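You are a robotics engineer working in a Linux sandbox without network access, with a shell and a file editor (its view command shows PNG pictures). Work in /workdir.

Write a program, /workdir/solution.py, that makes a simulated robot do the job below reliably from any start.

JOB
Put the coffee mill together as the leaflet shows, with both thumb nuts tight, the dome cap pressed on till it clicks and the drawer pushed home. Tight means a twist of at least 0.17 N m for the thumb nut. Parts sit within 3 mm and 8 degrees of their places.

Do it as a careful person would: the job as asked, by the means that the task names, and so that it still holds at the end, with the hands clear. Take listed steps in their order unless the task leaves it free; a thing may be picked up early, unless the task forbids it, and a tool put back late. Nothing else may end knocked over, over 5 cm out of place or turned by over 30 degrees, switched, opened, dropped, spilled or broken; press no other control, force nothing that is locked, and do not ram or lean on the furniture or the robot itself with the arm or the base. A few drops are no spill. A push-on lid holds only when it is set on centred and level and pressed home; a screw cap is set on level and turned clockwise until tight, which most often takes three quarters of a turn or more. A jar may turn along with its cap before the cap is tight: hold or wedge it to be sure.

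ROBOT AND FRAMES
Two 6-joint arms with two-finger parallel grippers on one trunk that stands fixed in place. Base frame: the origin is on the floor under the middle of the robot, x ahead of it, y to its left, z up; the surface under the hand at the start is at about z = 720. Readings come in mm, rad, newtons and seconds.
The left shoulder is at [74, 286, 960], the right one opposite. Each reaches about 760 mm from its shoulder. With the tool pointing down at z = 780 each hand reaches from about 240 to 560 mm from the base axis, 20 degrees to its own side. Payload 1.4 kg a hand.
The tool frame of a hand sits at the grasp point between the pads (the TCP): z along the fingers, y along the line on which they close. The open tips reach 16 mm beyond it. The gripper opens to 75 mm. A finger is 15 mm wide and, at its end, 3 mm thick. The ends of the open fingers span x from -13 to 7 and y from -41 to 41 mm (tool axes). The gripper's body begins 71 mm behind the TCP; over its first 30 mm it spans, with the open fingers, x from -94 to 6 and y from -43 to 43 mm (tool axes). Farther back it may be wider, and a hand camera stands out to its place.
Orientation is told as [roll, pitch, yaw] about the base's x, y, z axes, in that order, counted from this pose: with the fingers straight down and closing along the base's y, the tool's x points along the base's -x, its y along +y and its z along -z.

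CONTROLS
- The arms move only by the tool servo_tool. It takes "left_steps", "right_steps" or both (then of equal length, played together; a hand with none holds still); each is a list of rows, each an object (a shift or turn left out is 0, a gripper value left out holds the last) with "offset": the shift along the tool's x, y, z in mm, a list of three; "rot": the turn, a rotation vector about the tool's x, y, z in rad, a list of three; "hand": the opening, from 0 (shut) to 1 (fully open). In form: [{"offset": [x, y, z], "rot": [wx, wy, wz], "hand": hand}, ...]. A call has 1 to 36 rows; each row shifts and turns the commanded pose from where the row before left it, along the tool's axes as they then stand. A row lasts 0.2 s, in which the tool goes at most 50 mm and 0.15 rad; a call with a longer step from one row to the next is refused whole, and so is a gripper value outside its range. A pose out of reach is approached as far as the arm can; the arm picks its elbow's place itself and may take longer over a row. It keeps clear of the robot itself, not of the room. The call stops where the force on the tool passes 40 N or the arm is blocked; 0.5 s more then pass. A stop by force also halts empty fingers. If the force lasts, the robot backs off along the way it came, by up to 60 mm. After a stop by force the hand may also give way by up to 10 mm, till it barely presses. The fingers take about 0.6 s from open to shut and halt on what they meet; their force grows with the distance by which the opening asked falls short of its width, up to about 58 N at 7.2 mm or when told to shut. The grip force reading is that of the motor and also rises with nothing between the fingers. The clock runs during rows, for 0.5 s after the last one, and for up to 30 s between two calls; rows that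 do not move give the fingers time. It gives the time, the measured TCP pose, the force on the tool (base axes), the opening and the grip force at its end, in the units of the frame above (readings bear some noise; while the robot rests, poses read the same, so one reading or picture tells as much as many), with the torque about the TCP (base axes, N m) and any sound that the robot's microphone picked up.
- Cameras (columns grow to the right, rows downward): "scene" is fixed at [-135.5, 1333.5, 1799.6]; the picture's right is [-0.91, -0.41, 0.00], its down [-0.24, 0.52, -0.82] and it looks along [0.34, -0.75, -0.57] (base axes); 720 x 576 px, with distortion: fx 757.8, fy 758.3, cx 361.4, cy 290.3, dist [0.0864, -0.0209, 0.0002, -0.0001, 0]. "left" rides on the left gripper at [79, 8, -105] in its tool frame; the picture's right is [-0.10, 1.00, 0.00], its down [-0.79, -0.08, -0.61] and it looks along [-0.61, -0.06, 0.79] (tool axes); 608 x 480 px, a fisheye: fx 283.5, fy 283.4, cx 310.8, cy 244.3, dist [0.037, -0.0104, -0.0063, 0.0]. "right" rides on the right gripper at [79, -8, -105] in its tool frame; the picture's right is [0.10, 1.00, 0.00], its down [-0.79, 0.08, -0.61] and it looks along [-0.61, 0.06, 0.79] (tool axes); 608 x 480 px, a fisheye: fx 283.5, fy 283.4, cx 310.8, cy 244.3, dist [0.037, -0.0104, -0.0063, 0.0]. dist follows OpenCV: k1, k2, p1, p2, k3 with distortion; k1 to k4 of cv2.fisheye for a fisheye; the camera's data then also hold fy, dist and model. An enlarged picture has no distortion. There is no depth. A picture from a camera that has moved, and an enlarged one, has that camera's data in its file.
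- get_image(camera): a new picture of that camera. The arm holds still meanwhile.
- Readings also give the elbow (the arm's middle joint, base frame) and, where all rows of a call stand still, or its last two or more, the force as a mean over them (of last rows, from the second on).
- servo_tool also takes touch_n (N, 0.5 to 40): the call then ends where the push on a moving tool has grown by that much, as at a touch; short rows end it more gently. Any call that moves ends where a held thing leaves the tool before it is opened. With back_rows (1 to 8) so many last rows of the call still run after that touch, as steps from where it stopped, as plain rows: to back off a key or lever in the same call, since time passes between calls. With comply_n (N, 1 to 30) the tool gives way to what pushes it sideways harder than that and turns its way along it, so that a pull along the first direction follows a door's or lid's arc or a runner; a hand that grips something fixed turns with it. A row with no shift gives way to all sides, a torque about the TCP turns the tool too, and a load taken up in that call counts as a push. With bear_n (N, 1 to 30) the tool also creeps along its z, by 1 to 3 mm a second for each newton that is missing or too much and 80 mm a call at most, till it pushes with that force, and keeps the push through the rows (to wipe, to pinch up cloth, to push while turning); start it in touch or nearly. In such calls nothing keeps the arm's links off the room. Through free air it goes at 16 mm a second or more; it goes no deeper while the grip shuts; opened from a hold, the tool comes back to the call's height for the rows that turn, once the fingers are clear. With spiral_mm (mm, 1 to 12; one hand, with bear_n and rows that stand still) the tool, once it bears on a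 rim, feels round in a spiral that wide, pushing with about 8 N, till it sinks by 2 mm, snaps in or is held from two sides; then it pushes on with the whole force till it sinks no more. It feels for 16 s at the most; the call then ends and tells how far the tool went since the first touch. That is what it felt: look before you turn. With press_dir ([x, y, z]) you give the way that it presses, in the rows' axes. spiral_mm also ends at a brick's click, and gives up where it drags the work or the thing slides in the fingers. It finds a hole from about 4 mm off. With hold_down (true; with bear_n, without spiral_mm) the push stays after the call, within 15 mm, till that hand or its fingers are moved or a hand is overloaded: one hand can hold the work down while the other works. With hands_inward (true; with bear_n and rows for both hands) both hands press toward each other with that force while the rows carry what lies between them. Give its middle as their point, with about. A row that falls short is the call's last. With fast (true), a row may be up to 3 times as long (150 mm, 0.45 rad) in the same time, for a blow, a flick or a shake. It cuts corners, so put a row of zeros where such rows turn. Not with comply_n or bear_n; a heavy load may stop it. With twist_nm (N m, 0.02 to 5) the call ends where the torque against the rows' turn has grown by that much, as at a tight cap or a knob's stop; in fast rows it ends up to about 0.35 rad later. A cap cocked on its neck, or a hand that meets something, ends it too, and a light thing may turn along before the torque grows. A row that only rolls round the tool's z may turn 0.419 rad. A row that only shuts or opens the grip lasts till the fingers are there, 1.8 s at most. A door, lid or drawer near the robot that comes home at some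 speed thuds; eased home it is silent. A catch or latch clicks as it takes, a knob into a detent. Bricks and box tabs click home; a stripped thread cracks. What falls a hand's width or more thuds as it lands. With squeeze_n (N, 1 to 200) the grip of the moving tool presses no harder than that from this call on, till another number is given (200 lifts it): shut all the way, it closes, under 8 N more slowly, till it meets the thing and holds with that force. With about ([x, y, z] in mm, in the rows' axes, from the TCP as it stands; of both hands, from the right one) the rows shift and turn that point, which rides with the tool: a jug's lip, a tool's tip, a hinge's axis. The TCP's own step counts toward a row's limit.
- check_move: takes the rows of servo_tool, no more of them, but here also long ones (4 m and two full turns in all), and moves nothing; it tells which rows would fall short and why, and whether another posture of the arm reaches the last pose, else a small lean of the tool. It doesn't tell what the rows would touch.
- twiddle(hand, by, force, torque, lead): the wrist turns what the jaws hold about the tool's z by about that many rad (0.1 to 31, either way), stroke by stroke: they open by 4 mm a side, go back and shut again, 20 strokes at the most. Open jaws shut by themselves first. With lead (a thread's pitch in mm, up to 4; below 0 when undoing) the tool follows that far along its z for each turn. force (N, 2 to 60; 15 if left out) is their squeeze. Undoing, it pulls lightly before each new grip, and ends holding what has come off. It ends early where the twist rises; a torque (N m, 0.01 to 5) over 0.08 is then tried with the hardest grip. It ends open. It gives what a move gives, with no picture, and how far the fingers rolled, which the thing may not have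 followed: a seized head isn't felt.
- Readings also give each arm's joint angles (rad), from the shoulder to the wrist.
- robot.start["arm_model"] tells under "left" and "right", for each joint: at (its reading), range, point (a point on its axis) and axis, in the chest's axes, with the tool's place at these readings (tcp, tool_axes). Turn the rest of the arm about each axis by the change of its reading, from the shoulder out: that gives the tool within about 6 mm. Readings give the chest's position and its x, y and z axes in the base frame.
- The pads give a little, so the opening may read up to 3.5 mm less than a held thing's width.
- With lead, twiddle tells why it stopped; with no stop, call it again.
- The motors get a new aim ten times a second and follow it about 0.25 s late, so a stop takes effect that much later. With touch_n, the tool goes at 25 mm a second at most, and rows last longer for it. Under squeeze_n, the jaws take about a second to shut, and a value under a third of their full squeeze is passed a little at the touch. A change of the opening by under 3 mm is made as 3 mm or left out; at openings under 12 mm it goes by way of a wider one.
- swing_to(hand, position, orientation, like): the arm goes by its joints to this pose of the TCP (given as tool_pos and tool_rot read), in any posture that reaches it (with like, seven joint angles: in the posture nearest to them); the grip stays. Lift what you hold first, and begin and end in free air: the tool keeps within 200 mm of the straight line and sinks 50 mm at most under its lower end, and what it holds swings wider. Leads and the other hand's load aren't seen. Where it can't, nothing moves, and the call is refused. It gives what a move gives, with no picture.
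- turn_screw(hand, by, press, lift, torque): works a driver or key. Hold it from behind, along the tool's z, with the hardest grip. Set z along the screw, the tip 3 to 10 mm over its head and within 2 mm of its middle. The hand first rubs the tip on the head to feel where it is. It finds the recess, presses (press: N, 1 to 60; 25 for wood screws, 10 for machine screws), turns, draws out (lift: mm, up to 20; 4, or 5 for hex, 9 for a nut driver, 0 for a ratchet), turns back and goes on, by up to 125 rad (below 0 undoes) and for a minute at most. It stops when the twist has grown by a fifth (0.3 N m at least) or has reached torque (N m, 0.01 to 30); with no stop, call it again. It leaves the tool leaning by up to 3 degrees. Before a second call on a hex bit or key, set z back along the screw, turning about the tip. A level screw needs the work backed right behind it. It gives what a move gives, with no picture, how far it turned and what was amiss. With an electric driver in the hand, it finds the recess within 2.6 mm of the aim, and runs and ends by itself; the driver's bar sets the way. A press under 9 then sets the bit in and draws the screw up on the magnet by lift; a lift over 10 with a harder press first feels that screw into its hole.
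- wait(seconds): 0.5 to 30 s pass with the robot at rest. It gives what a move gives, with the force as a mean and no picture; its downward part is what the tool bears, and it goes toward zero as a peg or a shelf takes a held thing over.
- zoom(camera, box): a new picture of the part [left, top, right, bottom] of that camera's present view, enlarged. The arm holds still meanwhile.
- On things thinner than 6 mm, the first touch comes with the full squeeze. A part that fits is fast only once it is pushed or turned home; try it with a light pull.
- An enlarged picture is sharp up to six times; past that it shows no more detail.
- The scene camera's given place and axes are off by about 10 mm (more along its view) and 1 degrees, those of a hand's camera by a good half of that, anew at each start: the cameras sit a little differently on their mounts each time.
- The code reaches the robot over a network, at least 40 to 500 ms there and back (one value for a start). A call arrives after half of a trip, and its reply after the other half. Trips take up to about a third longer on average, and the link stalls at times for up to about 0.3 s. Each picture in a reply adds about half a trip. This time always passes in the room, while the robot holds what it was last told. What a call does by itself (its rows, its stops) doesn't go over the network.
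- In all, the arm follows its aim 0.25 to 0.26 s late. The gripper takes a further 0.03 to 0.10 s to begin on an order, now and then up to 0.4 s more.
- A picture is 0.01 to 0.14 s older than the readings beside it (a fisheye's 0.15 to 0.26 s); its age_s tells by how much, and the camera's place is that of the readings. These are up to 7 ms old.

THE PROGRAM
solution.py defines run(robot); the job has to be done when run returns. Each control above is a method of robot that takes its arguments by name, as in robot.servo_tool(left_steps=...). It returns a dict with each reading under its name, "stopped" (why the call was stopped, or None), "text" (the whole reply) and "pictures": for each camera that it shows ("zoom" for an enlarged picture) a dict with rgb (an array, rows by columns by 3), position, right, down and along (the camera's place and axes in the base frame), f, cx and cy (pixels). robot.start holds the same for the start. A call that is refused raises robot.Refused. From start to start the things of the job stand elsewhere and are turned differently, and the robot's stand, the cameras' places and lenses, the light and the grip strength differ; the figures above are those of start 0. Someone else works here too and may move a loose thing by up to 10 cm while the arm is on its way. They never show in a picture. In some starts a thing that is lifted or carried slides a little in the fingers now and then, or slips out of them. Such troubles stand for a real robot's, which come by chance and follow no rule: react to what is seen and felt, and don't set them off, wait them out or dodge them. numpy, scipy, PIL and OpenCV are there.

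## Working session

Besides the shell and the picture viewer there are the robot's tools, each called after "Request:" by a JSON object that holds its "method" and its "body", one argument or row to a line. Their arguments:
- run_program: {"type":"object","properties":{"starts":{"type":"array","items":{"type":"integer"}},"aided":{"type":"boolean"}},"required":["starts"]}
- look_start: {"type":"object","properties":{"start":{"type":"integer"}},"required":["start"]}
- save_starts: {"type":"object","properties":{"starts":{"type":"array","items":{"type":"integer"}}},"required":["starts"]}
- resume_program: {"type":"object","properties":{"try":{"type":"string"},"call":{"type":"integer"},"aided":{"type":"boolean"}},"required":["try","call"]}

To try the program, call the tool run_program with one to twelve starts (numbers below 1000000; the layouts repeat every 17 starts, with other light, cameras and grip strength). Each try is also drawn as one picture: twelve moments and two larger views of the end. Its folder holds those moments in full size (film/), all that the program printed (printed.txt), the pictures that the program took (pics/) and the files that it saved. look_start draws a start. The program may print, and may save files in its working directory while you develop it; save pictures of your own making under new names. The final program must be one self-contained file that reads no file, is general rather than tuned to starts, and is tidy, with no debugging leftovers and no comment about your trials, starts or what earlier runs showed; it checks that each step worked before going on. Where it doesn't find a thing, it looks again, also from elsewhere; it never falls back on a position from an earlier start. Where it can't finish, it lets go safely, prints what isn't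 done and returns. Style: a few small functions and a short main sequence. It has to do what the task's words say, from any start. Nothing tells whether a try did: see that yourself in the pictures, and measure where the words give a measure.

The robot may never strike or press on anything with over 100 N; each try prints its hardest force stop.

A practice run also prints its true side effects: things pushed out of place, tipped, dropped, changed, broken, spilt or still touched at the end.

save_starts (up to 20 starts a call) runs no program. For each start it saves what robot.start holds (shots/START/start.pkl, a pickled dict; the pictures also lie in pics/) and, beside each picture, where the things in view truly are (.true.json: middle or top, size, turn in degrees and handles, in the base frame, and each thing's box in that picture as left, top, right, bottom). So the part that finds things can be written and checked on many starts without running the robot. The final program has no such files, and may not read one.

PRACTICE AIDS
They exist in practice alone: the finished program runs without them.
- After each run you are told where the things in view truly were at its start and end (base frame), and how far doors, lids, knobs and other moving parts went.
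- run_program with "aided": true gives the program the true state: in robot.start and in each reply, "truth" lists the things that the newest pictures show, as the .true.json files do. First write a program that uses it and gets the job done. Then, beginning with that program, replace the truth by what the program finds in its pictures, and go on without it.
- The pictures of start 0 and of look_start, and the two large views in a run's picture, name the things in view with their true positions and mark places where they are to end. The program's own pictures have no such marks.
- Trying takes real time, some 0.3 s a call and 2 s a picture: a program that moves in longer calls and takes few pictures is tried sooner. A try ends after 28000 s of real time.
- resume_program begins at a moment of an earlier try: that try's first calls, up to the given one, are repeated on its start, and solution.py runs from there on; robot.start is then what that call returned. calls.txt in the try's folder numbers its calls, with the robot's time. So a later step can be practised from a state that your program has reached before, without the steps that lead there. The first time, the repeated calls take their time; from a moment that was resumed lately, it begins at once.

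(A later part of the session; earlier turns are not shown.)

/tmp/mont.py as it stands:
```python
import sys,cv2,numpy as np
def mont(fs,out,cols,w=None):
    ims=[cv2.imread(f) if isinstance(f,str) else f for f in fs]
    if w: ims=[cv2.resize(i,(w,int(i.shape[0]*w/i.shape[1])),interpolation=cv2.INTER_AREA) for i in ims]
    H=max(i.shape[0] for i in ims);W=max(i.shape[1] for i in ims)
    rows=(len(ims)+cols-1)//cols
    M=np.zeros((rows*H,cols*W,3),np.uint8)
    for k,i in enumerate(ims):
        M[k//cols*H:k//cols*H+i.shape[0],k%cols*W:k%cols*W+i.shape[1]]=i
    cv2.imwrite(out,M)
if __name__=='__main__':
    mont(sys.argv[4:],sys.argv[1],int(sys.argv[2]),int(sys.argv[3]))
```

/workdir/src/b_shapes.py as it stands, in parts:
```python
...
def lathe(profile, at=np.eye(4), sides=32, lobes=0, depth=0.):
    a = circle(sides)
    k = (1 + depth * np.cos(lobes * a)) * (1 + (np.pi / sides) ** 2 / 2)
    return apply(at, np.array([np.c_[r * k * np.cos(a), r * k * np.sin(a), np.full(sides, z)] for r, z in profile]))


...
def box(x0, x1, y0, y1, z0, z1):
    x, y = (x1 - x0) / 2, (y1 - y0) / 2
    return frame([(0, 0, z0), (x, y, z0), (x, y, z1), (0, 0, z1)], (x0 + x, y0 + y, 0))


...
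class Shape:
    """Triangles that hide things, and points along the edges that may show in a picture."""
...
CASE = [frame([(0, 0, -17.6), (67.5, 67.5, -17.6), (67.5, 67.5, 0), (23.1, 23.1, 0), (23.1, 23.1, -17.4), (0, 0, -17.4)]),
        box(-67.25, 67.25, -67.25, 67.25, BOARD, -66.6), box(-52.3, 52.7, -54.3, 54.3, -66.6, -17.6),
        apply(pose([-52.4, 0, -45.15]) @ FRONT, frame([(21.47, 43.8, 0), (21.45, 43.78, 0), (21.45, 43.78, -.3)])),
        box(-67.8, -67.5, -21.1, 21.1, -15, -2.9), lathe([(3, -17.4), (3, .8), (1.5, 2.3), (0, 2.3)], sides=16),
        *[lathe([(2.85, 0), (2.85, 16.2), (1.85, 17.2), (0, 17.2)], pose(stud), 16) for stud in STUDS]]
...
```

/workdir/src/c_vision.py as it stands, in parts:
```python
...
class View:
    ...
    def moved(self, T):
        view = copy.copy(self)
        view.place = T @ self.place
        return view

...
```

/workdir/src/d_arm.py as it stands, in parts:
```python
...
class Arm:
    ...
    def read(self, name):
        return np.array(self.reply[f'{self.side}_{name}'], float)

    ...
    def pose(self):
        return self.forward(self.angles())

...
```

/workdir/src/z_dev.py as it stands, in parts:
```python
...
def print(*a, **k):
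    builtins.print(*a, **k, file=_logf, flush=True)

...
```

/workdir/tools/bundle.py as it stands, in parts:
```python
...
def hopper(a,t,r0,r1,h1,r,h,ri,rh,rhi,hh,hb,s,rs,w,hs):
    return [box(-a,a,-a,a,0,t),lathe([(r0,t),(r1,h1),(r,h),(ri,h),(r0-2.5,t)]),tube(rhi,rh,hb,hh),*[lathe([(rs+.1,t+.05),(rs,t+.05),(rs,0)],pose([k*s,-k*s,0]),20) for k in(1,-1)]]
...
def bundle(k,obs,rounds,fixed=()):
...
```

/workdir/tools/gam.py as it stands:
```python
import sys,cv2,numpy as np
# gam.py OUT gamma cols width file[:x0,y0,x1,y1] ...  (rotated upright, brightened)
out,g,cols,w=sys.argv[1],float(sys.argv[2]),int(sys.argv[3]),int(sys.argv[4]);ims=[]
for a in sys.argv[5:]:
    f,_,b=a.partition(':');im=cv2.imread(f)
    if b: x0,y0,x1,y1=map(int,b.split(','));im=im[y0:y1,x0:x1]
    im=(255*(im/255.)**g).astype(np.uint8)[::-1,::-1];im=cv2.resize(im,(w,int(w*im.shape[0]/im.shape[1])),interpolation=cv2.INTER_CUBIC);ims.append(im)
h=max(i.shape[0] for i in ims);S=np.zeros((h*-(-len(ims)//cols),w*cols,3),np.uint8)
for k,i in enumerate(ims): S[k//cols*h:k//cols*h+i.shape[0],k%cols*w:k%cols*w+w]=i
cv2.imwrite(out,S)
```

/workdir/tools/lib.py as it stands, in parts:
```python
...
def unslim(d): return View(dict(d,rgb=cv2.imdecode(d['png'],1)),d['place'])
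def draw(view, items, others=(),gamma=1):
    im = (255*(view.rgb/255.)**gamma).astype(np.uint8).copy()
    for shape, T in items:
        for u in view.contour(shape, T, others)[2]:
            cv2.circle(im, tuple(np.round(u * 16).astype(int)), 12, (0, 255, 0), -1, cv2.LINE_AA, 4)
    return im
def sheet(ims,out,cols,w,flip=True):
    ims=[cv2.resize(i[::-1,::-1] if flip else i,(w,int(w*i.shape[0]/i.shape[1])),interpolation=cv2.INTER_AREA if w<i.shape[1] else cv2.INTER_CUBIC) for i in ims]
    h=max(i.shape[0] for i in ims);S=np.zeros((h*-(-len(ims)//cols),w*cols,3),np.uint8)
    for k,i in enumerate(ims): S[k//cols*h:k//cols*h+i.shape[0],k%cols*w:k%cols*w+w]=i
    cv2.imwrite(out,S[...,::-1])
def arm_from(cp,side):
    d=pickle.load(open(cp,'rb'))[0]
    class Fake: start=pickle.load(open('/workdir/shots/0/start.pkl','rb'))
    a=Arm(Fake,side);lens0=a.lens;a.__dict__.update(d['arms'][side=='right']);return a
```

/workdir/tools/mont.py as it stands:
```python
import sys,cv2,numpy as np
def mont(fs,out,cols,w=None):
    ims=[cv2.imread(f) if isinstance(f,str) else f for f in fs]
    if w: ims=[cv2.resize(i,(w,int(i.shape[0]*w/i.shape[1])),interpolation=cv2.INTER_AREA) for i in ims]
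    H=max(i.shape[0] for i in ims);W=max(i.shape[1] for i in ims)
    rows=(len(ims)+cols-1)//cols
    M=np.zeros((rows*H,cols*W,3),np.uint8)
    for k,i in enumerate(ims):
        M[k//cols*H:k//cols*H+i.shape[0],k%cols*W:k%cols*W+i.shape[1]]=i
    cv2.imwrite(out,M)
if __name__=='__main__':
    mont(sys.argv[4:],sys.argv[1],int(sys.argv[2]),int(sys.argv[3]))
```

Request:
{"method": "resume_program", "body": {
  "try": "016_start5",
  "call": 253,
  "aided": true
}}

```text
start 5: the program ran to its end; ended at 1499 s after 719 calls; force stops 0; side effects: none; picture: runs/020_start5/film.png
truly, at the start (base frame, mm): brass bush middle [389.0, -94.0, 725.0], turned -6.0 degrees; ring burr middle [646.0, -291.0, 746.0], turned -40.0 degrees; burr spindle middle [575.0, -205.0, 777.0], turned -174.0 degrees; bean hopper middle [515.0, 98.0, 758.0], turned -90.0 degrees; notched collar middle [484.0, -349.0, 736.0], turned -157.0 degrees; mill crank middle [468.0, -266.0, 747.0], turned -90.0 degrees; grounds drawer middle [513.0, 284.0, 754.0], turned -42.0 degrees; thumb nut middle [514.0, -168.0, 739.0], turned -40.0 degrees; thumb nut middle [405.0, -257.0, 727.0], turned -135.0 degrees; dome cap middle [404.0, -325.0, 728.0], turned -156.0 degrees; coffee mill case middle [585.0, -65.0, 777.0], turned -90.0 degrees; mill board middle [550.0, -65.0, 726.0], turned -90.0 degrees
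truly, at the end (base frame, mm): ring burr middle [587.0, -67.0, 802.0], turned 1.0 degrees; burr spindle middle [589.0, -66.0, 843.0], turned -93.0 degrees; bean hopper middle [588.0, -66.0, 832.0], turned -89.0 degrees; notched collar middle [485.0, -349.0, 736.0], turned -157.0 degrees; mill crank middle [469.0, -266.0, 747.0], turned -90.0 degrees; grounds drawer middle [569.0, -67.0, 762.0], turned -90.0 degrees; thumb nut middle [608.0, -201.0, 744.0], turned -121.0 degrees; thumb nut middle [405.0, -257.0, 727.0], turned -135.0 degrees; dome cap middle [404.0, -325.0, 728.0], turned -156.0 degrees; coffee mill case middle [588.0, -66.0, 777.0], turned -90.0 degrees; mill board middle [551.0, -65.0, 726.0], turned -90.0 degrees; coffee mill leaflet middle [815.0, 146.0, 853.0], turned -80.0 degrees
```

```bash
cd /workdir; cat runs/020_start5/log.txt | cut -c1-200 | grep -v "^left_\|^right_\|^chest\|squeeze_n\|mill score\|align\|swing_to" | head -120; tail -3 runs/020_start5/printed.txt
```

```text
restore left [-0.5   0.   -0.3   0.11 -0.01  0.  ]
restore right [-0.6  -0.4  -0.1   0.05 -0.01  0.02]
plan hopper 468 cost 2.7518281847850186 1.3243807456741257 6.325421879361112 G [-6.59  3.81 56.54] tilt 48.0 w 22 yaw -30.0 -30.0 t 0.1
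 d1 hopper hover score 0.83 [-71.15 167.87 -72.64] lean 0.2 yaw 0.2 moved [ 1.11  1.68  0.51 -0.07 -0.18  0.53]
 d2 hopper at score 0.83 [-71.92 167.67 -72.74] lean 0.1 yaw 0.0 moved [-0.76 -0.2  -0.1  -0.04  0.09 -0.15]
   off [ 0.93 -0.35  1.39 -0.08 -0.16 -0.03]
   gap 21.4 50.7
   lift [-0.42  0.87 -3.42  0.05  0.58 -0.07] [ 2.2 -1.4 -3.5]
 d3 held hopper lifted score 0.83 moved [-0.06  0.2   0.52  0.16 -1.12  0.09] world [-69.36 165.41 -46.33] 1.1
 d5 held hopper above score 0.83 moved [-0.09  0.04  0.05 -0.19 -0.06  0.07] world [  2.8   -0.76 104.85] 1.0
   lower r 0 [-1.56  2.25 71.75  0.58  0.19 -0.15] [10.2 -7.9 -2.2]
   lower r 0 [-1.4   1.56 57.8   0.49 -0.03 -0.11] [10.1 -7.7 -2.3]
   lower r 0 [-0.54  1.2  49.3   0.46 -0.07 -0.05] [-0.8 -0.2 -3.3]
 d9 held hopper above score 0.84 moved [ 0.03 -0.03 -0.06 -0.09  0.03 -0.06] world [ 7.64  0.83 50.66] 1.1
   lower r 0 [ 1.19  0.5  46.87 -0.09 -0.2  -0.01] [ 8.5 -7.  -2.7]
   lower r 0 [-1.44  0.34 35.44  0.1   0.03 -0.14] [-6.1  5.5 -4.9]
   lower r 0 [ 0.9   1.75 27.48 -0.08 -0.2  -0.01] [ 6.4 -4.4 -2. ]
   lower r 0 [-0.52  0.91 21.77  0.04 -0.14  0.02] [-6.4  3.8 -3.9]
 d14 held hopper above score 0.83 moved [ 0.08  0.08 -0.21  0.07  0.03  0.04] world [ 4.93 -1.13 24.11] 0.8
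CHECKPOINT hopper 302
   lower r 0 [-0.57  0.48 14.3   0.11  0.07  0.08] [ 0.6  0.3 -3.6]
   lower r 0 [-0.82 -0.53  7.55 -0.04 -0.17 -0.04] [ 9.6 -5.2 -2.3]
   lower r 0 [ 0.33  0.33  4.07 -0.14 -0.25  0.15] [ 0.7 -1.1 -1.7]
   lower r 0 [ 0.73  1.28  1.92 -0.02 -0.06  0.21] [ 6.7 -4.9 -2.5]
   relaxed True [-0.09  1.22  1.16 -0.08 -0.15  0.15]
 d15 held hopper in score 0.83 moved [ 0.42  0.11 -0.51 -0.09  0.58 -0.1 ] world [4.59 0.96 3.5 ] 0.5
   opened [-1.    1.42  0.36  0.29  0.44  0.15]
 d17 hopper released score 0.83 [-0.48  0.54  0.97] lean 0.5 yaw 0.1 moved [-0.03 -0.53 -0.29 -0.04  0.08 -0.23]
CHECKPOINT hopperon 314
plan nut 288 cost 1.2579011630891408 0.37759119258461593 2.536915803316458 G [-4.68 -4.68 18.24] tilt 42.0 w 24.5 yaw 95.0 45.0 t 0.2
 d18 nut hover score 0.73 [-80.93 -98.58 -76.97] lean 0.7 yaw 48.3 moved [-2.36  2.11 -1.47  0.63  0.32 -0.72]
 d19 nut at score 0.72 [-81.58 -97.97 -76.49] lean 1.2 yaw 48.5 moved [-0.66  0.6   0.47  0.09  0.62 -0.49]
   off [ 0.77 -0.63  0.5  -0.2  -0.73 -0.01]
   gap 23.8 50.9
   lift [-3.19 -0.83 -7.06 -0.11  0.86  0.16] [ 0.4  0.2 -1.3]
 d20 held nut lifted score 0.67 moved [-0.26 -0.13  1.09 -0.18  0.06  0.  ] world [ -77.04 -100.13  -51.39] 1.9
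 d22 held nut above score 0.75 moved [ 0.31 -0.22 -0.51  0.27  0.06 -0.32] world [ 58.14 -54.5   35.73] 1.2
CHECKPOINT nut 345
   lower r 0 [ 1.05  0.52 14.38  0.18 -0.61 -0.09] [-7.  -0.9  0.6]
   lower r 0 [ 2.22  0.25 14.21  0.27 -0.86  0.02] [0.  0.5 1.7]
   lower r 1 [-0.16 -1.21 13.55  0.06 -0.22 -0.3 ] [-4.3 -1.   2.2]
   lower r 2 [-0.52  0.08 13.6   0.32 -0.1  -0.13] [-1.2 -0.4  2. ]
   lower r 3 [-0.32 -0.42 14.08  0.62 -0.2  -0.01] [-2.8  0.3  0.6]
   lower r 4 [-0.42 -0.23 13.59  0.24  0.14  0.04] [-3.8 -1.6  1.3]
 d26 held nut on score 0.75 moved [ 0.1  -0.   -0.28 -0.04 -0.04 -0.27] world [ 57.4  -54.97  16.75] 0.7
CHECKPOINT nuton 352
tilt 36 20.001473227855016 50.00368306963754 [3.9 3.9 1.9 1.  1.3 1.7 2.7]
tilt 42 30.00220984178252 65.0047879905288 [2.3 2.3 1.3 1.3 1.3 1.4 2.1 4.3]
tilt 48 25.00184153481877 70.00515629749255 [4.9 2.9 2.9 1.9 1.9 1.9 1.9 1.9 2.1 3.7]
tilt 54 30.00220984178252 75.00552460445631 [5.6 3.6 2.6 2.6 2.6 2.6 2.6 2.6 2.7 4.7]
   #353 servo_tool {'twist_nm': 0.3} F[3.  0.  5.2] M[0.03 0.04 0.03] gap 23.8 :: 
first None [ -0.34   0.19  14.28   0.42   0.12 -19.12]
   #355 servo_tool {} F[ 0.6  0.7 -0.6] M[-0.03 -0.01  0.  ] gap 32.8 :: heard: thud
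 d28 nut stroke score 0.33 [ 55.84 -52.34  18.09] lean 1.2 yaw 0.0 moved [ 1.65  1.83  8.8  -1.01 -0.4   0.  ]
   h 15.789887732640493 after 0.0
   #362 servo_tool {'twist_nm': 0.3} F[-0.2 -0.2  2.9] M[0.   0.01 0.04] gap 0.0 :: 
0 turned -45 off [ -5.63  -4.66 -10.43  -0.67   2.11   0.31]
   #368 servo_tool {'twist_nm': 0.3} F[4.9 1.3 2.4] M[-0.07  0.06  0.02] gap 0.0 :: 
1 turned -45 off [-4.61 -6.46 -9.65 -0.66  1.86  0.12]
   #374 servo_tool {'twist_nm': 0.3} F[3.7 0.7 0.9] M[0.01 0.   0.05] gap 0.2 :: 
2 turned -45 off [ -6.87  -4.21 -10.89  -0.45   2.3    0.06]
   #384 servo_tool {'twist_nm': 0.3} F[3.7 0.3 1.3] M[-0.03  0.06  0.08] gap 0.5 :: 
3 turned -45 off [ -6.34  -6.01 -10.74  -0.82   2.23  -0.2 ]
 d30 nut stroke score 0.36 [ 52.52 -54.55  25.97] lean 3.1 yaw -0.1 moved [-1.68 -0.41  7.87 -1.22  3.19 -0.03]
   h 23.66833481414197 after 0.5005676201168168
   #393 servo_tool {'twist_nm': 0.3} F[ 3.   0.4 -0.3] M[0.04 0.01 0.06] gap 0.0 :: 
4 turned -45 off [-11.01  -6.08 -21.76  -1.33   3.49   0.11]
   #403 servo_tool {'twist_nm': 0.3} F[ 3.1  1.  -0.6] M[0.   0.04 0.05] gap 0.2 :: 
5 turned -45 off [-10.81  -5.36 -21.18  -1.5    3.52   0.06]
   #413 servo_tool {'twist_nm': 0.3} F[ 4.7  1.  -0.5] M[0.   0.07 0.01] gap 0.4 :: 
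6 turned -45 off [-10.55  -6.62 -21.56  -1.56   3.61   0.03]
   #423 servo_tool {'twist_nm': 0.3} F[ 3.8 -0.5 -1.8] M[-0.03  0.09  0.05] gap 0.0 :: 
7 turned -45 off [-11.36  -6.01 -22.64  -1.32   3.69  -0.29]
 d32 nut stroke score 0.29 [ 59.56 -55.77  28.12] lean 2.7 yaw -0.0 moved [ 5.41 -1.61  2.18  1.6  -1.98  0.  ]
   h 25.823689538844803 after 1.0015500746055528
   #435 servo_tool {'twist_nm': 0.3} F[4.8 0.7 0.1] M[0.   0.08 0.05] gap 0.0 :: 
8 turned -45 off [-10.08  -6.37 -22.28  -1.69   3.49  -0.14]
   #445 servo_tool {'twist_nm': 0.3} F[ 5.1  0.7 -1. ] M[-0.02  0.13  0.07] gap 0.0 :: 
9 turned -45 off [-10.46  -5.81 -22.77  -1.46   3.43   0.02]
   #453 servo_tool {'twist_nm': 0.3} F[-2.9 -1.5  0. ] M[ 0.02 -0.04  0.06] gap 0.0 :: 
10 turned -46 off [-10.83  -6.06 -21.98  -1.57   3.5    0.42]
   #460 servo_tool {'twist_nm': 0.3} F[ 2.2  0.3 -0.9] M[-0.01  0.04  0.05] gap 0.2 :: 
11 turned -45 off [-10.34  -6.32 -21.79  -1.89   3.63   0.33]
 d34 nut stroke score 0.29 [ 58.16 -54.75  31.66] lean 0.6 yaw 0.0 moved [ 3.98 -0.6   3.57 -0.59  0.84  0.  ]
   h 29.358501953140507 after 1.5054098833079441
   #470 servo_tool {'twist_nm': 0.3} F[ 0.7 -1.1 -0.1] M[0.03 0.   0.08] gap 0.0 :: 
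12 turned -45 off [-10.86  -6.65 -22.26  -1.8    3.7    0.18]
   #478 servo_tool {'twist_nm': 0.3} F[ 3.6  0.3 -0.1] M[-0.02  0.06  0.05] gap 0.0 :: 
13 turned -45 off [-11.1   -5.97 -21.05  -1.68   3.44  -0.34]
   #486 servo_tool {'twist_nm': 0.3} F[4.2 1.  0.4] M[-0.05  0.03  0.05] gap 0.5 :: 
14 turned -45 off [-11.19  -6.   -21.04  -1.66   3.58  -0.03]
   #496 servo_tool {'twist_nm': 0.3} F[ 3.4  0.7 -0.8] M[-0.01  0.04  0.01] gap 0.0 :: 
15 turned -45 off [-11.58  -6.   -20.56  -1.88   3.65   0.01]
 d36 nut stroke score 0.28 [ 55.39 -53.17  35.02] lean 1.8 yaw -0.0 moved [ 1.22  0.98  3.36  0.16  2.02 -0.03]
   h 32.71618317737272 after 2.005671431922857
   #508 servo_tool {'twist_nm': 0.3} F[ 2.  -0.1 -0.2] M[-0.02  0.01  0.03] gap 0.2 :: 
16 turned -45 off [-11.2   -5.87 -21.76  -1.94   3.82   0.14]
   #518 servo_tool {'twist_nm': 0.3} F[ 5.   1.6 -1.7] M[-0.03  0.06  0.01] gap 0.0 :: 
17 turned -45 off [-11.03  -5.43 -21.04  -1.65   3.32  -0.05]
   #524 servo_tool {'twist_nm': 0.3} F[ 8.1  1.5 -1.2] M[-0.02  0.09  0.05] gap 0.5 :: 
18 turned -46 off [-11.26  -5.42 -20.87  -1.71   3.43   0.35]
   #534 servo_tool {'twist_nm': 0.3} F[ 5.6 -0.1 -0.6] M[0.01 0.07 0.09] gap 0.0 :: 
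19 turned -45 off [-10.99  -4.56 -20.47  -1.79   3.52  -0.01]
 d38 nut stroke score 0.24 [ 54.04 -54.44  34.77] lean 2.6 yaw -0.0 moved [-0.11 -0.29 -0.25  0.44 -2.31  0.  ]
   h 32.46598943804752 after 2.507818950403148
   #546 servo_tool {'twist_nm': 0.3} F[ 1.6  0.7 -0.8] M[-0.01 -0.02  0.03] gap 0.2 :: 
20 turned -45 off [-11.64  -4.38 -20.84  -2.     3.76  -0.16]
   #554 servo_tool {'twist_nm': 0.3} F[2.4 0.9 0.6] M[0.01 0.07 0.04] gap 0.0 :: 
21 turned -44 off [-11.88  -4.73 -21.02  -1.85   3.71  -0.48]
   #564 servo_tool {'twist_nm': 0.3} F[ 7.9  3.  -0.9] M[-0.01  0.07  0.08] gap 0.2 :: 
22 turned -45 off [-11.44  -5.28 -20.44  -2.01   3.61  -0.08]
   #570 servo_tool {'twist_nm': 0.3} F[ 2.7  0.2 -0.7] M[-0.03  0.02  0.02] gap 0.4 :: 
23 turned -45 off [-12.57  -4.98 -21.19  -1.76   3.75   0.16]
 d40 nut stroke score 0.26 [ 54.1  -54.28  36.63] lean 1.8 yaw -0.0 moved [-0.06 -0.13  1.86 -1.71 -0.54 -0.02]
   h 34.328609408555614 after 3.005760325992331
   #581 servo_tool {'twist_nm': 0.3} F[ 3.9  1.2 -0.4] M[-0.03  0.04  0.08] gap 0.0 :: 
24 turned -45 off [-12.59  -3.75 -20.02  -1.64   3.46   0.06]
   #587 servo_tool {'twist_nm': 0.3} F[ 3.8  1.  -0.4] M[-0.02  0.06  0.05] gap 0.0 :: 
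25 turned -46 off [-11.87  -4.79 -20.75  -1.85   3.34   0.34]
   #594 servo_tool {'twist_nm': 0.3} F[ 8.3  1.8 -0.4] M[0.   0.11 0.05] gap 0.2 :: 
```

```bash
cd /workdir; python - <<'E'
import json,glob
seen={}
for f in glob.glob('shots/5/pics/*.true.json')+glob.glob('shots/7/pics/*.true.json'):
    for t in json.load(open(f)):
        seen.setdefault(t['name'],set()).add(str(t.get('size')))
for k,v in seen.items(): print(k,v)
E
cat tools/bundle.py; python tools/gam.py v/a.png 0.7 3 520 runs/020_start5/d018* runs/020_start5/d022* runs/020_start5/d026*
```

```text
exec(open('/workdir/tools/lib.py').read())
RY=spin(Y,-np.pi/2)
def case(a,t,p,d,s,rs,hs,b,z0,z1,x0,x1,wy,wi,zl,hp,rp,lw,l0,l1):
    front=apply(pose([-x0,0,-(zl+z1)/2])@RY,frame([((z1-zl)/2+.02,wi+.02,0),((z1-zl)/2,wi,0),((z1-zl)/2,wi,-.3)]))
    return [frame([(0,0,-t),(a,a,-t),(a,a,0),(p,p,0),(p,p,-d),(0,0,-d)]),box(-b,b,-b,b,-z0,-z1),box(-x0+.1,x1,-wy,wy,-z1,-t),front,box(-a-.3,-a,-lw,lw,-l1,-l0),
            lathe([(rp,-d),(rp,hp-1.5),(rp-1.5,hp),(0,hp)],sides=16),*[lathe([(rs,0),(rs,hs-1),(rs-1,hs),(0,hs)],pose([k*s,-k*s,0]),16) for k in(1,-1)]]
def drawer(w,l,h,t,z0,f,W,T,H,rk,k0,k1,zk,rn,re):
    return [frame([(0,0,z0),(l/2,w,z0),(l/2,w,h),(l/2-t,w-t,h),(l/2-t,w-t,f),(0,0,f)],(l/2,0,0)),box(-T,0,-W,W,0,H),
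            lathe([(rn,0),(rn,k0-2),(rk,k0),(rk,k1-3),(re,k1),(0,k1)],pose([-T,0,zk])@RY,20)]
def hopper(a,t,r0,r1,h1,r,h,ri,rh,rhi,hh,hb,s,rs,w,hs):
    return [box(-a,a,-a,a,0,t),lathe([(r0,t),(r1,h1),(r,h),(ri,h),(r0-2.5,t)]),tube(rhi,rh,hb,hh),*[lathe([(rs+.1,t+.05),(rs,t+.05),(rs,0)],pose([k*s,-k*s,0]),20) for k in(1,-1)]]
M=dict(mill=(case,dict(a=67.5,t=17.5,p=23,d=17,s=54,rs=3,hs=17.5,b=66.5,z0=73,z1=66.5,x0=52,x1=53,wy=54,wi=43.6,zl=24,hp=2,rp=3,lw=21,l0=2,l1=15.5),['a'],2.5),
 drawer=(drawer,dict(w=42,l=91,h=36.6,t=3.5,z0=0,f=4,W=48,T=7,H=43.5,rk=8.7,k0=9,k1=20,zk=24,rn=3.5,re=6),['W'],2),
 hopper=(hopper,dict(a=65,t=2.2,r0=21,r1=33,h1=22.7,r=39.5,h=39.7,ri=36.8,rh=11,rhi=5.6,hh=52.8,hb=34,s=54,rs=3.8,w=5,hs=38),['a','h1'],2),
 bush=(lambda r,ri,h:[tube(ri,r,0,h)],dict(r=8,ri=3.6,h=10),[],1),
 nut=(lambda r,ri,h,b,rb:[lathe([(ri,0),(rb,0),(rb,b),(r,b),(r,h),(ri,h),(ri,0)])],dict(r=12.3,ri=3.3,h=14,b=3.7,rb=8),['h'],1),
 collar=(lambda r,ri,h,d:[lathe([(ri,0),(r,0),(r,h),(ri,h),(ri,0)],sides=48,lobes=12,depth=d/16)],dict(r=16,ri=5,h=9,d=.8),['r'],1),
 cap=(lambda r,h1,r2,h2,r3,h3,h:[lathe([(0,0),(r,0),(r,h1),(r2,h2),(r3,h3),(0,h)])],dict(r=8,h1=11,r2=6.7,h2=13.5,r3=5,h3=15.8,h=16.5),['r','h2'],1),
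 burr=(lambda a,h1,r,ri,h:[frame([(11,11,0),(a,a,0),(a,a,h1),(a-.1,a-.1,h1)]),lathe([(r+.4,h1),(r,h1),(r,h),(ri,h),(ri,0)])],dict(a=22,h1=17.7,r=21.1,ri=16.5,h=28.1),['a'],1),
 spindle=(lambda r0,h0,r1,h1,r,h2,a,h3,rp,h:[lathe([(0,0),(r0,0),(r0,h0),(r1,h1),(r,h1),(r,h2),(0,h2)]),box(-a,a,-a,a,h2,h3),lathe([(rp,h3),(rp,h-2.5),(rp-.5,h-1),(1.5,h),(0,h)],sides=20)],dict(r0=14.3,h0=6.6,r1=6.5,h1=24,r=4.8,h2=62.2,a=3.3,h3=81.7,rp=2.9,h=90),['h'],1),
 crank=(lambda a,ai,h,w,t,l,k,r,hk:[frame([(ai,ai,0),(a,a,0),(a,a,h),(ai,ai,h),(ai,ai,0)]),box(a,l,-w,w,0,t),lathe([(5.2,t),(5.8,11),(9.6,15),(r,18.4),(r-.3,26.7),(9.6,29.5),(5.4,hk-.3),(0,hk)],pose(k*X),20)],dict(a=8.9,ai=4,h=10.8,w=5.7,t=4,l=80,k=73,r=12,hk=31.8),['k'],1))
if os.path.exists('/workdir/tools/dims2.json'):
    for k,v in json.load(open('/workdir/tools/dims2.json')).items(): M[k][1].update({a:b for a,b in v.items() if a in M[k][1]})
def shape(k,**d): return Shape(M[k][0](**{**M[k][1],**d}),M[k][3])
def observations(k,pats):
    out=[]
    for f in sorted(sum([glob.glob(f'/workdir/runs/{p}') for p in pats],[])):
        o=pickle.load(open(f,'rb'))
        if o['tag'].split()[0]==k: out.append([f.split('runs/')[1][:-4],unslim(o['view']),o['T'],0,[(Shape([g.astype(float) for g in s],50),T) for s,T in o['others']]])
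    return out
def bundle(k,obs,rounds,fixed=()):
    d=M[k][1];free=[a for a in d if a not in M[k][2] and a not in fixed];sig=np.array([5,5,5,.05,.05,.05])
    for rd in range(rounds):
        s=shape(k);alt=[]
        for a in free:
            for e in(.01,-.01):
                t=shape(k,**{a:d[a]+e})
                if len(t.points)==len(s.points): alt.append((t.points-s.points)/e);break
            else: alt.append(0*s.points)
        A=np.eye(len(free))*.3;B=np.zeros(len(free))
        for o in obs: o[2],o[3]=refine([(o[1],s,o[4])],o[2],sig,reaches=(12,6,4) if rd<1 else(5,4))
        for _,v,T,sc,oth in obs:
            if sc<.8*np.median([q[3] for q in obs]):continue
            reach=max(4,9-2*rd);i,P,u,n=v.contour(s,T,oth);off,g=v.edges_across(u,n,reach);y,w=nearest_edge(off,g,np.zeros(len(i)),reach*.5);w=w*s.weights[i]
            J=(v.flow(P,T[:3,3])*n).sum(2).T;K=np.stack([((v.project(P+.01*a[i]@T[:3,:3].T)-u)*n).sum(1)/.01 for a in alt],1)
            G=np.linalg.solve(J.T*w@J+np.eye(6)*1e-3,J.T*w);K=K-J@(G@K);y=y-J@(G@y);A+=K.T*w@K;B+=K.T*w@y
        for a,v in zip(free,np.linalg.solve(A,B)): d[a]=float(d[a]+v)
    print(k,{a:round(v,2) for a,v in d.items()});print(' scores',' '.join(f'{o[3]:.2f}' for o in obs))
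if __name__=='__main__':
    k=sys.argv[1];obs=observations(k,sys.argv[4:]);bundle(k,obs,int(sys.argv[2]))
    if int(sys.argv[2]): json.dump({a:m[1] for a,m in M.items()},open('/workdir/tools/dims2.json','w'))
    s=shape(k);n=int(sys.argv[3]);sheet([draw(o[1],[(s,o[2])],o[4],.55) for o in obs[::max(1,len(obs)//n)][:n]],'/workdir/v/a.png',3,608)Traceback (most recent call last):
  File "<stdin>", line 5, in <module>
TypeError: string indices must be integers, not 'str'
```

View /workdir/v/a.png

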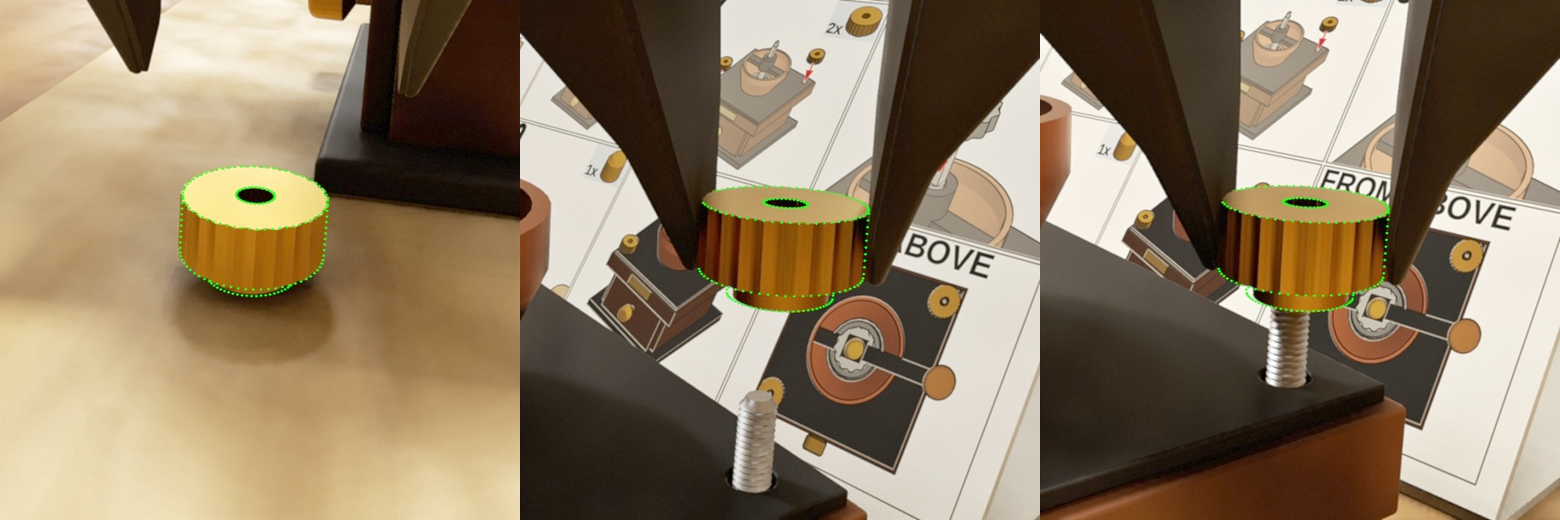

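```bash
cd /workdir; grep -A14 "d21 mill" runs/020_start5/log.txt | cut -c1-150 | head -14; python - <<'E'
import json,glob
seen={}
for f in glob.glob('shots/5/pics/*.true.json')+glob.glob('shots/7/pics/*.true.json'):
    d=json.load(open(f))
    d=d if isinstance(d,list) else [v for v in d.values() if isinstance(v,list) and v and isinstance(v[0],dict)][0]
    for t in d: seen.setdefault(t['name'],set()).add(str(t.get('size')))
for k,v in seen.items(): print(k,v)
E
cat > /tmp/t.py <<'E'
exec(open('/workdir/tools/lib.py').read())
cp='runs/020_start5/cp_nut.pkl';a=arm_from(cp,'right');d=pickle.load(open(cp,'rb'))[0]
ims=[]
for m,z in(('021','022'),('025','026')):
    om=pickle.load(open(glob.glob(f'runs/020_start5/o{m}*')[0],'rb'));oz=pickle.load(open(glob.glob(f'runs/020_start5/o{z}*')[0],'rb'))
    vm=unslim(om['view']);vz=unslim(oz['view'])
    if m=='021': vz.place=vm.place
    else:
        a=arm_from('runs/020_start5/cp_nuton.pkl','right');vz=vz.moved(a.pose())
    ims.append(draw(vz,[(Shape(CASE,1),om['T'])],gamma=.6))
sheet(ims,'v/a.png',2,700)
E
python /tmp/t.py
```

```text
 d21 mill score 0.78 [ 2.91  1.45  0.61  0.48 -0.37  0.48]
 d22 held nut above score 0.75 moved [ 0.31 -0.22 -0.51  0.27  0.06 -0.32] world [ 58.14 -54.5   35.73] 1.2
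   align [ 0.76 -2.06 12.93 -1.45 -0.34  0.71]
 d23 mill score 0.77 [ 3.45 -0.34  0.74  0.46 -0.34  0.15]
   align [-0.1   1.8  -1.16  0.02  0.17  0.21]
 d24 mill score 0.77 [ 3.73 -0.84  1.56  0.5  -0.45  0.22]
   align [-0.49  0.74  0.16 -0.07 -0.03  0.08]
 d25 mill score 0.76 [ 3.71 -0.54  0.78  0.43 -0.36  0.16]
   align [-0.07 -0.48 -0.02  0.23 -0.03 -0.13]
CHECKPOINT nut 345
   lower r 0 [ 1.05  0.52 14.38  0.18 -0.61 -0.09] [-7.  -0.9  0.6]
   lower r 0 [ 2.22  0.25 14.21  0.27 -0.86  0.02] [0.  0.5 1.7]
   lower r 1 [-0.16 -1.21 13.55  0.06 -0.22 -0.3 ] [-4.3 -1.   2.2]
   lower r 2 [-0.52  0.08 13.6   0.32 -0.1  -0.13] [-1.2 -0.4  2. ]
brass bush {'[16.0, 16.0, 10.0]'}
ring burr {'[44.0, 44.0, 28.0]'}
burr spindle {'[30.0, 30.0, 90.0]'}
bean hopper {'[130.0, 130.0, 53.0]'}
notched collar {'[34.0, 34.0, 9.0]'}
mill crank {'[94.0, 24.0, 31.0]'}
grounds drawer {'[96.0, 118.0, 44.0]'}
thumb nut {'[25.0, 25.0, 14.0]'}
dome cap {'[16.0, 16.0, 17.0]'}
coffee mill case {'[135.0, 135.0, 91.0]'}
mill board {'[710.0, 220.0, 12.0]'}
```

View /workdir/v/a.png

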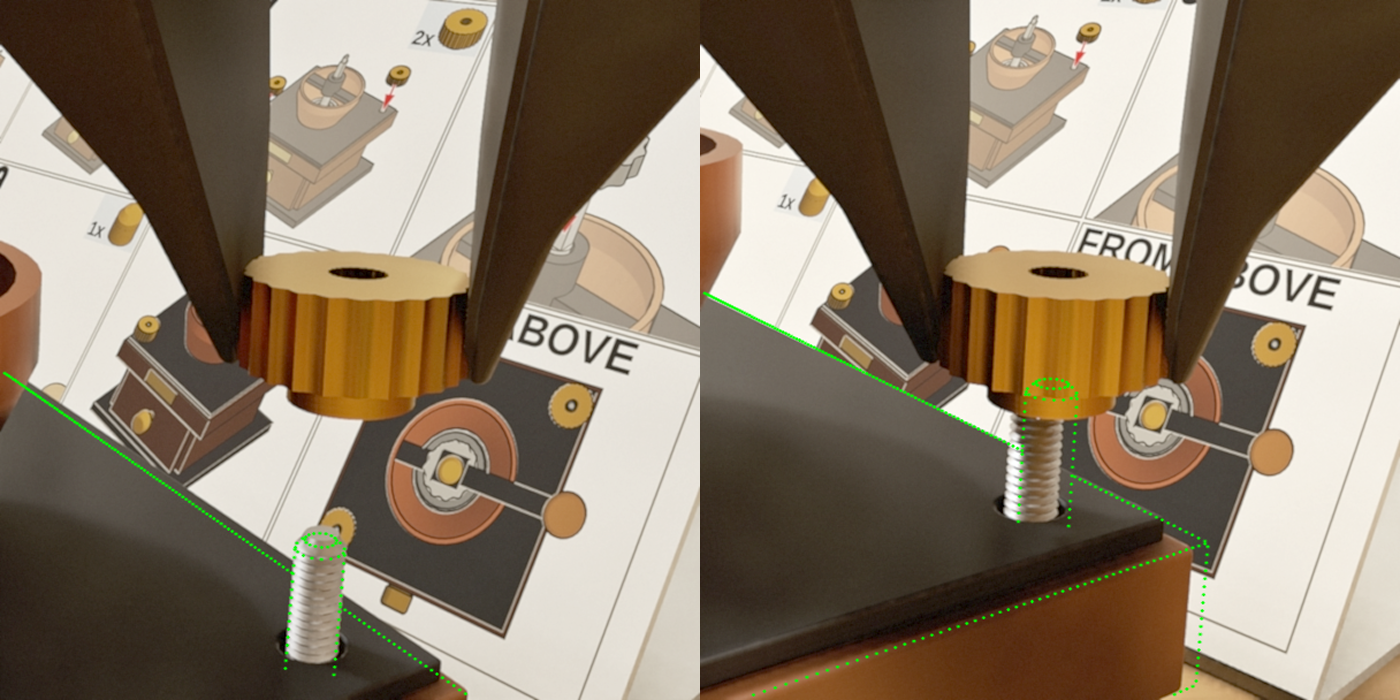

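```bash
cd /workdir; export OMP_NUM_THREADS=1; python - <<'E'
s=open('tools/bundle.py').read()
s=s.replace("nut=(lambda r,ri,h,b,rb:[lathe([(ri,0),(rb,0),(rb,b),(r,b),(r,h),(ri,h),(ri,0)])],dict(r=12.3,ri=3.3,h=14,b=3.7,rb=8),['h'],1)","nut=(lambda r,rm,ri,h,b,rb:[lathe([(ri,0),(rb,0),(rb,b),(rm,b),(r,b+1.5),(r,h-1.5),(rm,h),(ri,h),(ri,0)])],dict(r=12.4,rm=12,ri=3.3,h=14,b=3.7,rb=7),['h'],1)")
s=s.replace("""def hopper(a,t,r0,r1,h1,r,h,ri,rh,rhi,hh,hb,s,rs,w,hs):
    return [box(-a,a,-a,a,0,t),lathe([(r0,t),(r1,h1),(r,h),(ri,h),(r0-2.5,t)]),""","""def hopper(a,t,r0,r1,h1,r2,r,h,ri,rh,rhi,hh,hb,s,rs,w,hs):
    return [box(-a,a,-a,a,0,t),lathe([(r0,t),(r2,11),(r1,h1),(r,h),(ri,h),(r1-3,h1),(r0-2,t)]),box(-w,w,-36,36,hb,hs),""").replace("dict(a=65,t=2.2,r0=21,r1=33,","dict(a=65,t=2.2,r0=24,r2=30,r1=35.5,")
open('tools/bundle.py','w').write(s)
import json
d=json.load(open('tools/dims2.json'));d.pop('nut');d['hopper'].update(r0=24,r1=35.5,w=4,hs=38);json.dump(d,open('tools/dims2.json','w'))
E
python tools/bundle.py nut 6 3 '018*/o*.pkl' '020*/o0[12][0-689]*.pkl'; cp v/a.png v/b.png;  python tools/bundle.py bush 4 3 '015*/o*.pkl'; python tools/bundle.py burr 5 3 '015*/o*.pkl'; cp v/a.png v/c.png; python tools/bundle.py hopper 6 3 '018*/o*.pkl' '015*/o*.pkl' '020*/o*.pkl'; cp v/a.png v/d.png; python tools/bundle.py spindle 5 3 '015*/o*.pkl'; python tools/mont.py v/m.png 1 1500 v/b.png v/c.png v/d.png v/a.png
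```

```text
nut {'r': 12.35, 'rm': 12.19, 'ri': 3.05, 'h': 14, 'b': 3.99, 'rb': 6.99}
 scores 0.78 0.85 0.72 0.82 0.81 0.88 0.89 0.76 0.87 0.84 0.29
bush {'r': 7.99, 'ri': 3.59, 'h': 10.07}
 scores 0.93 0.94 0.98 0.94 0.92 0.70 0.96 0.97 0.98 0.95 0.95 0.34
burr {'a': 22, 'h1': 17.62, 'r': 21.13, 'ri': 16.48, 'h': 28.07}
 scores 0.86 0.89 0.90 0.90 0.92 0.88 0.88 0.88 0.89 0.90 0.94 0.92 0.92 0.91 0.91 0.93 0.91
hopper {'a': 65, 't': 2.25, 'r0': 27.08, 'r2': 30.98, 'r1': 36.81, 'h1': 22.7, 'r': 40.15, 'h': 39.65, 'ri': 36.39, 'rh': 10.81, 'rhi': 6.29, 'hh': 52.52, 'hb': 34.06, 's': 54.14, 'rs': 3.97, 'w': 6.47, 'hs': 38.39}
 scores 0.91 0.87 0.86 0.88 0.85 0.91 0.89 0.89 0.89 0.89 0.87 0.91 0.86 0.87 0.88 0.89 0.88 0.89 0.81 0.89 0.91 0.88 0.89 0.90 0.89 0.87 0.87 0.90
spindle {'r0': 14.63, 'h0': 6.78, 'r1': 6.81, 'h1': 24.13, 'r': 4.91, 'h2': 62.09, 'a': 3.31, 'h3': 81.81, 'rp': 2.9, 'h': 90}
 scores 0.87 0.85 0.80 0.80 0.81 0.82 0.86 0.89 0.89 0.86 0.79 0.81 0.49
```

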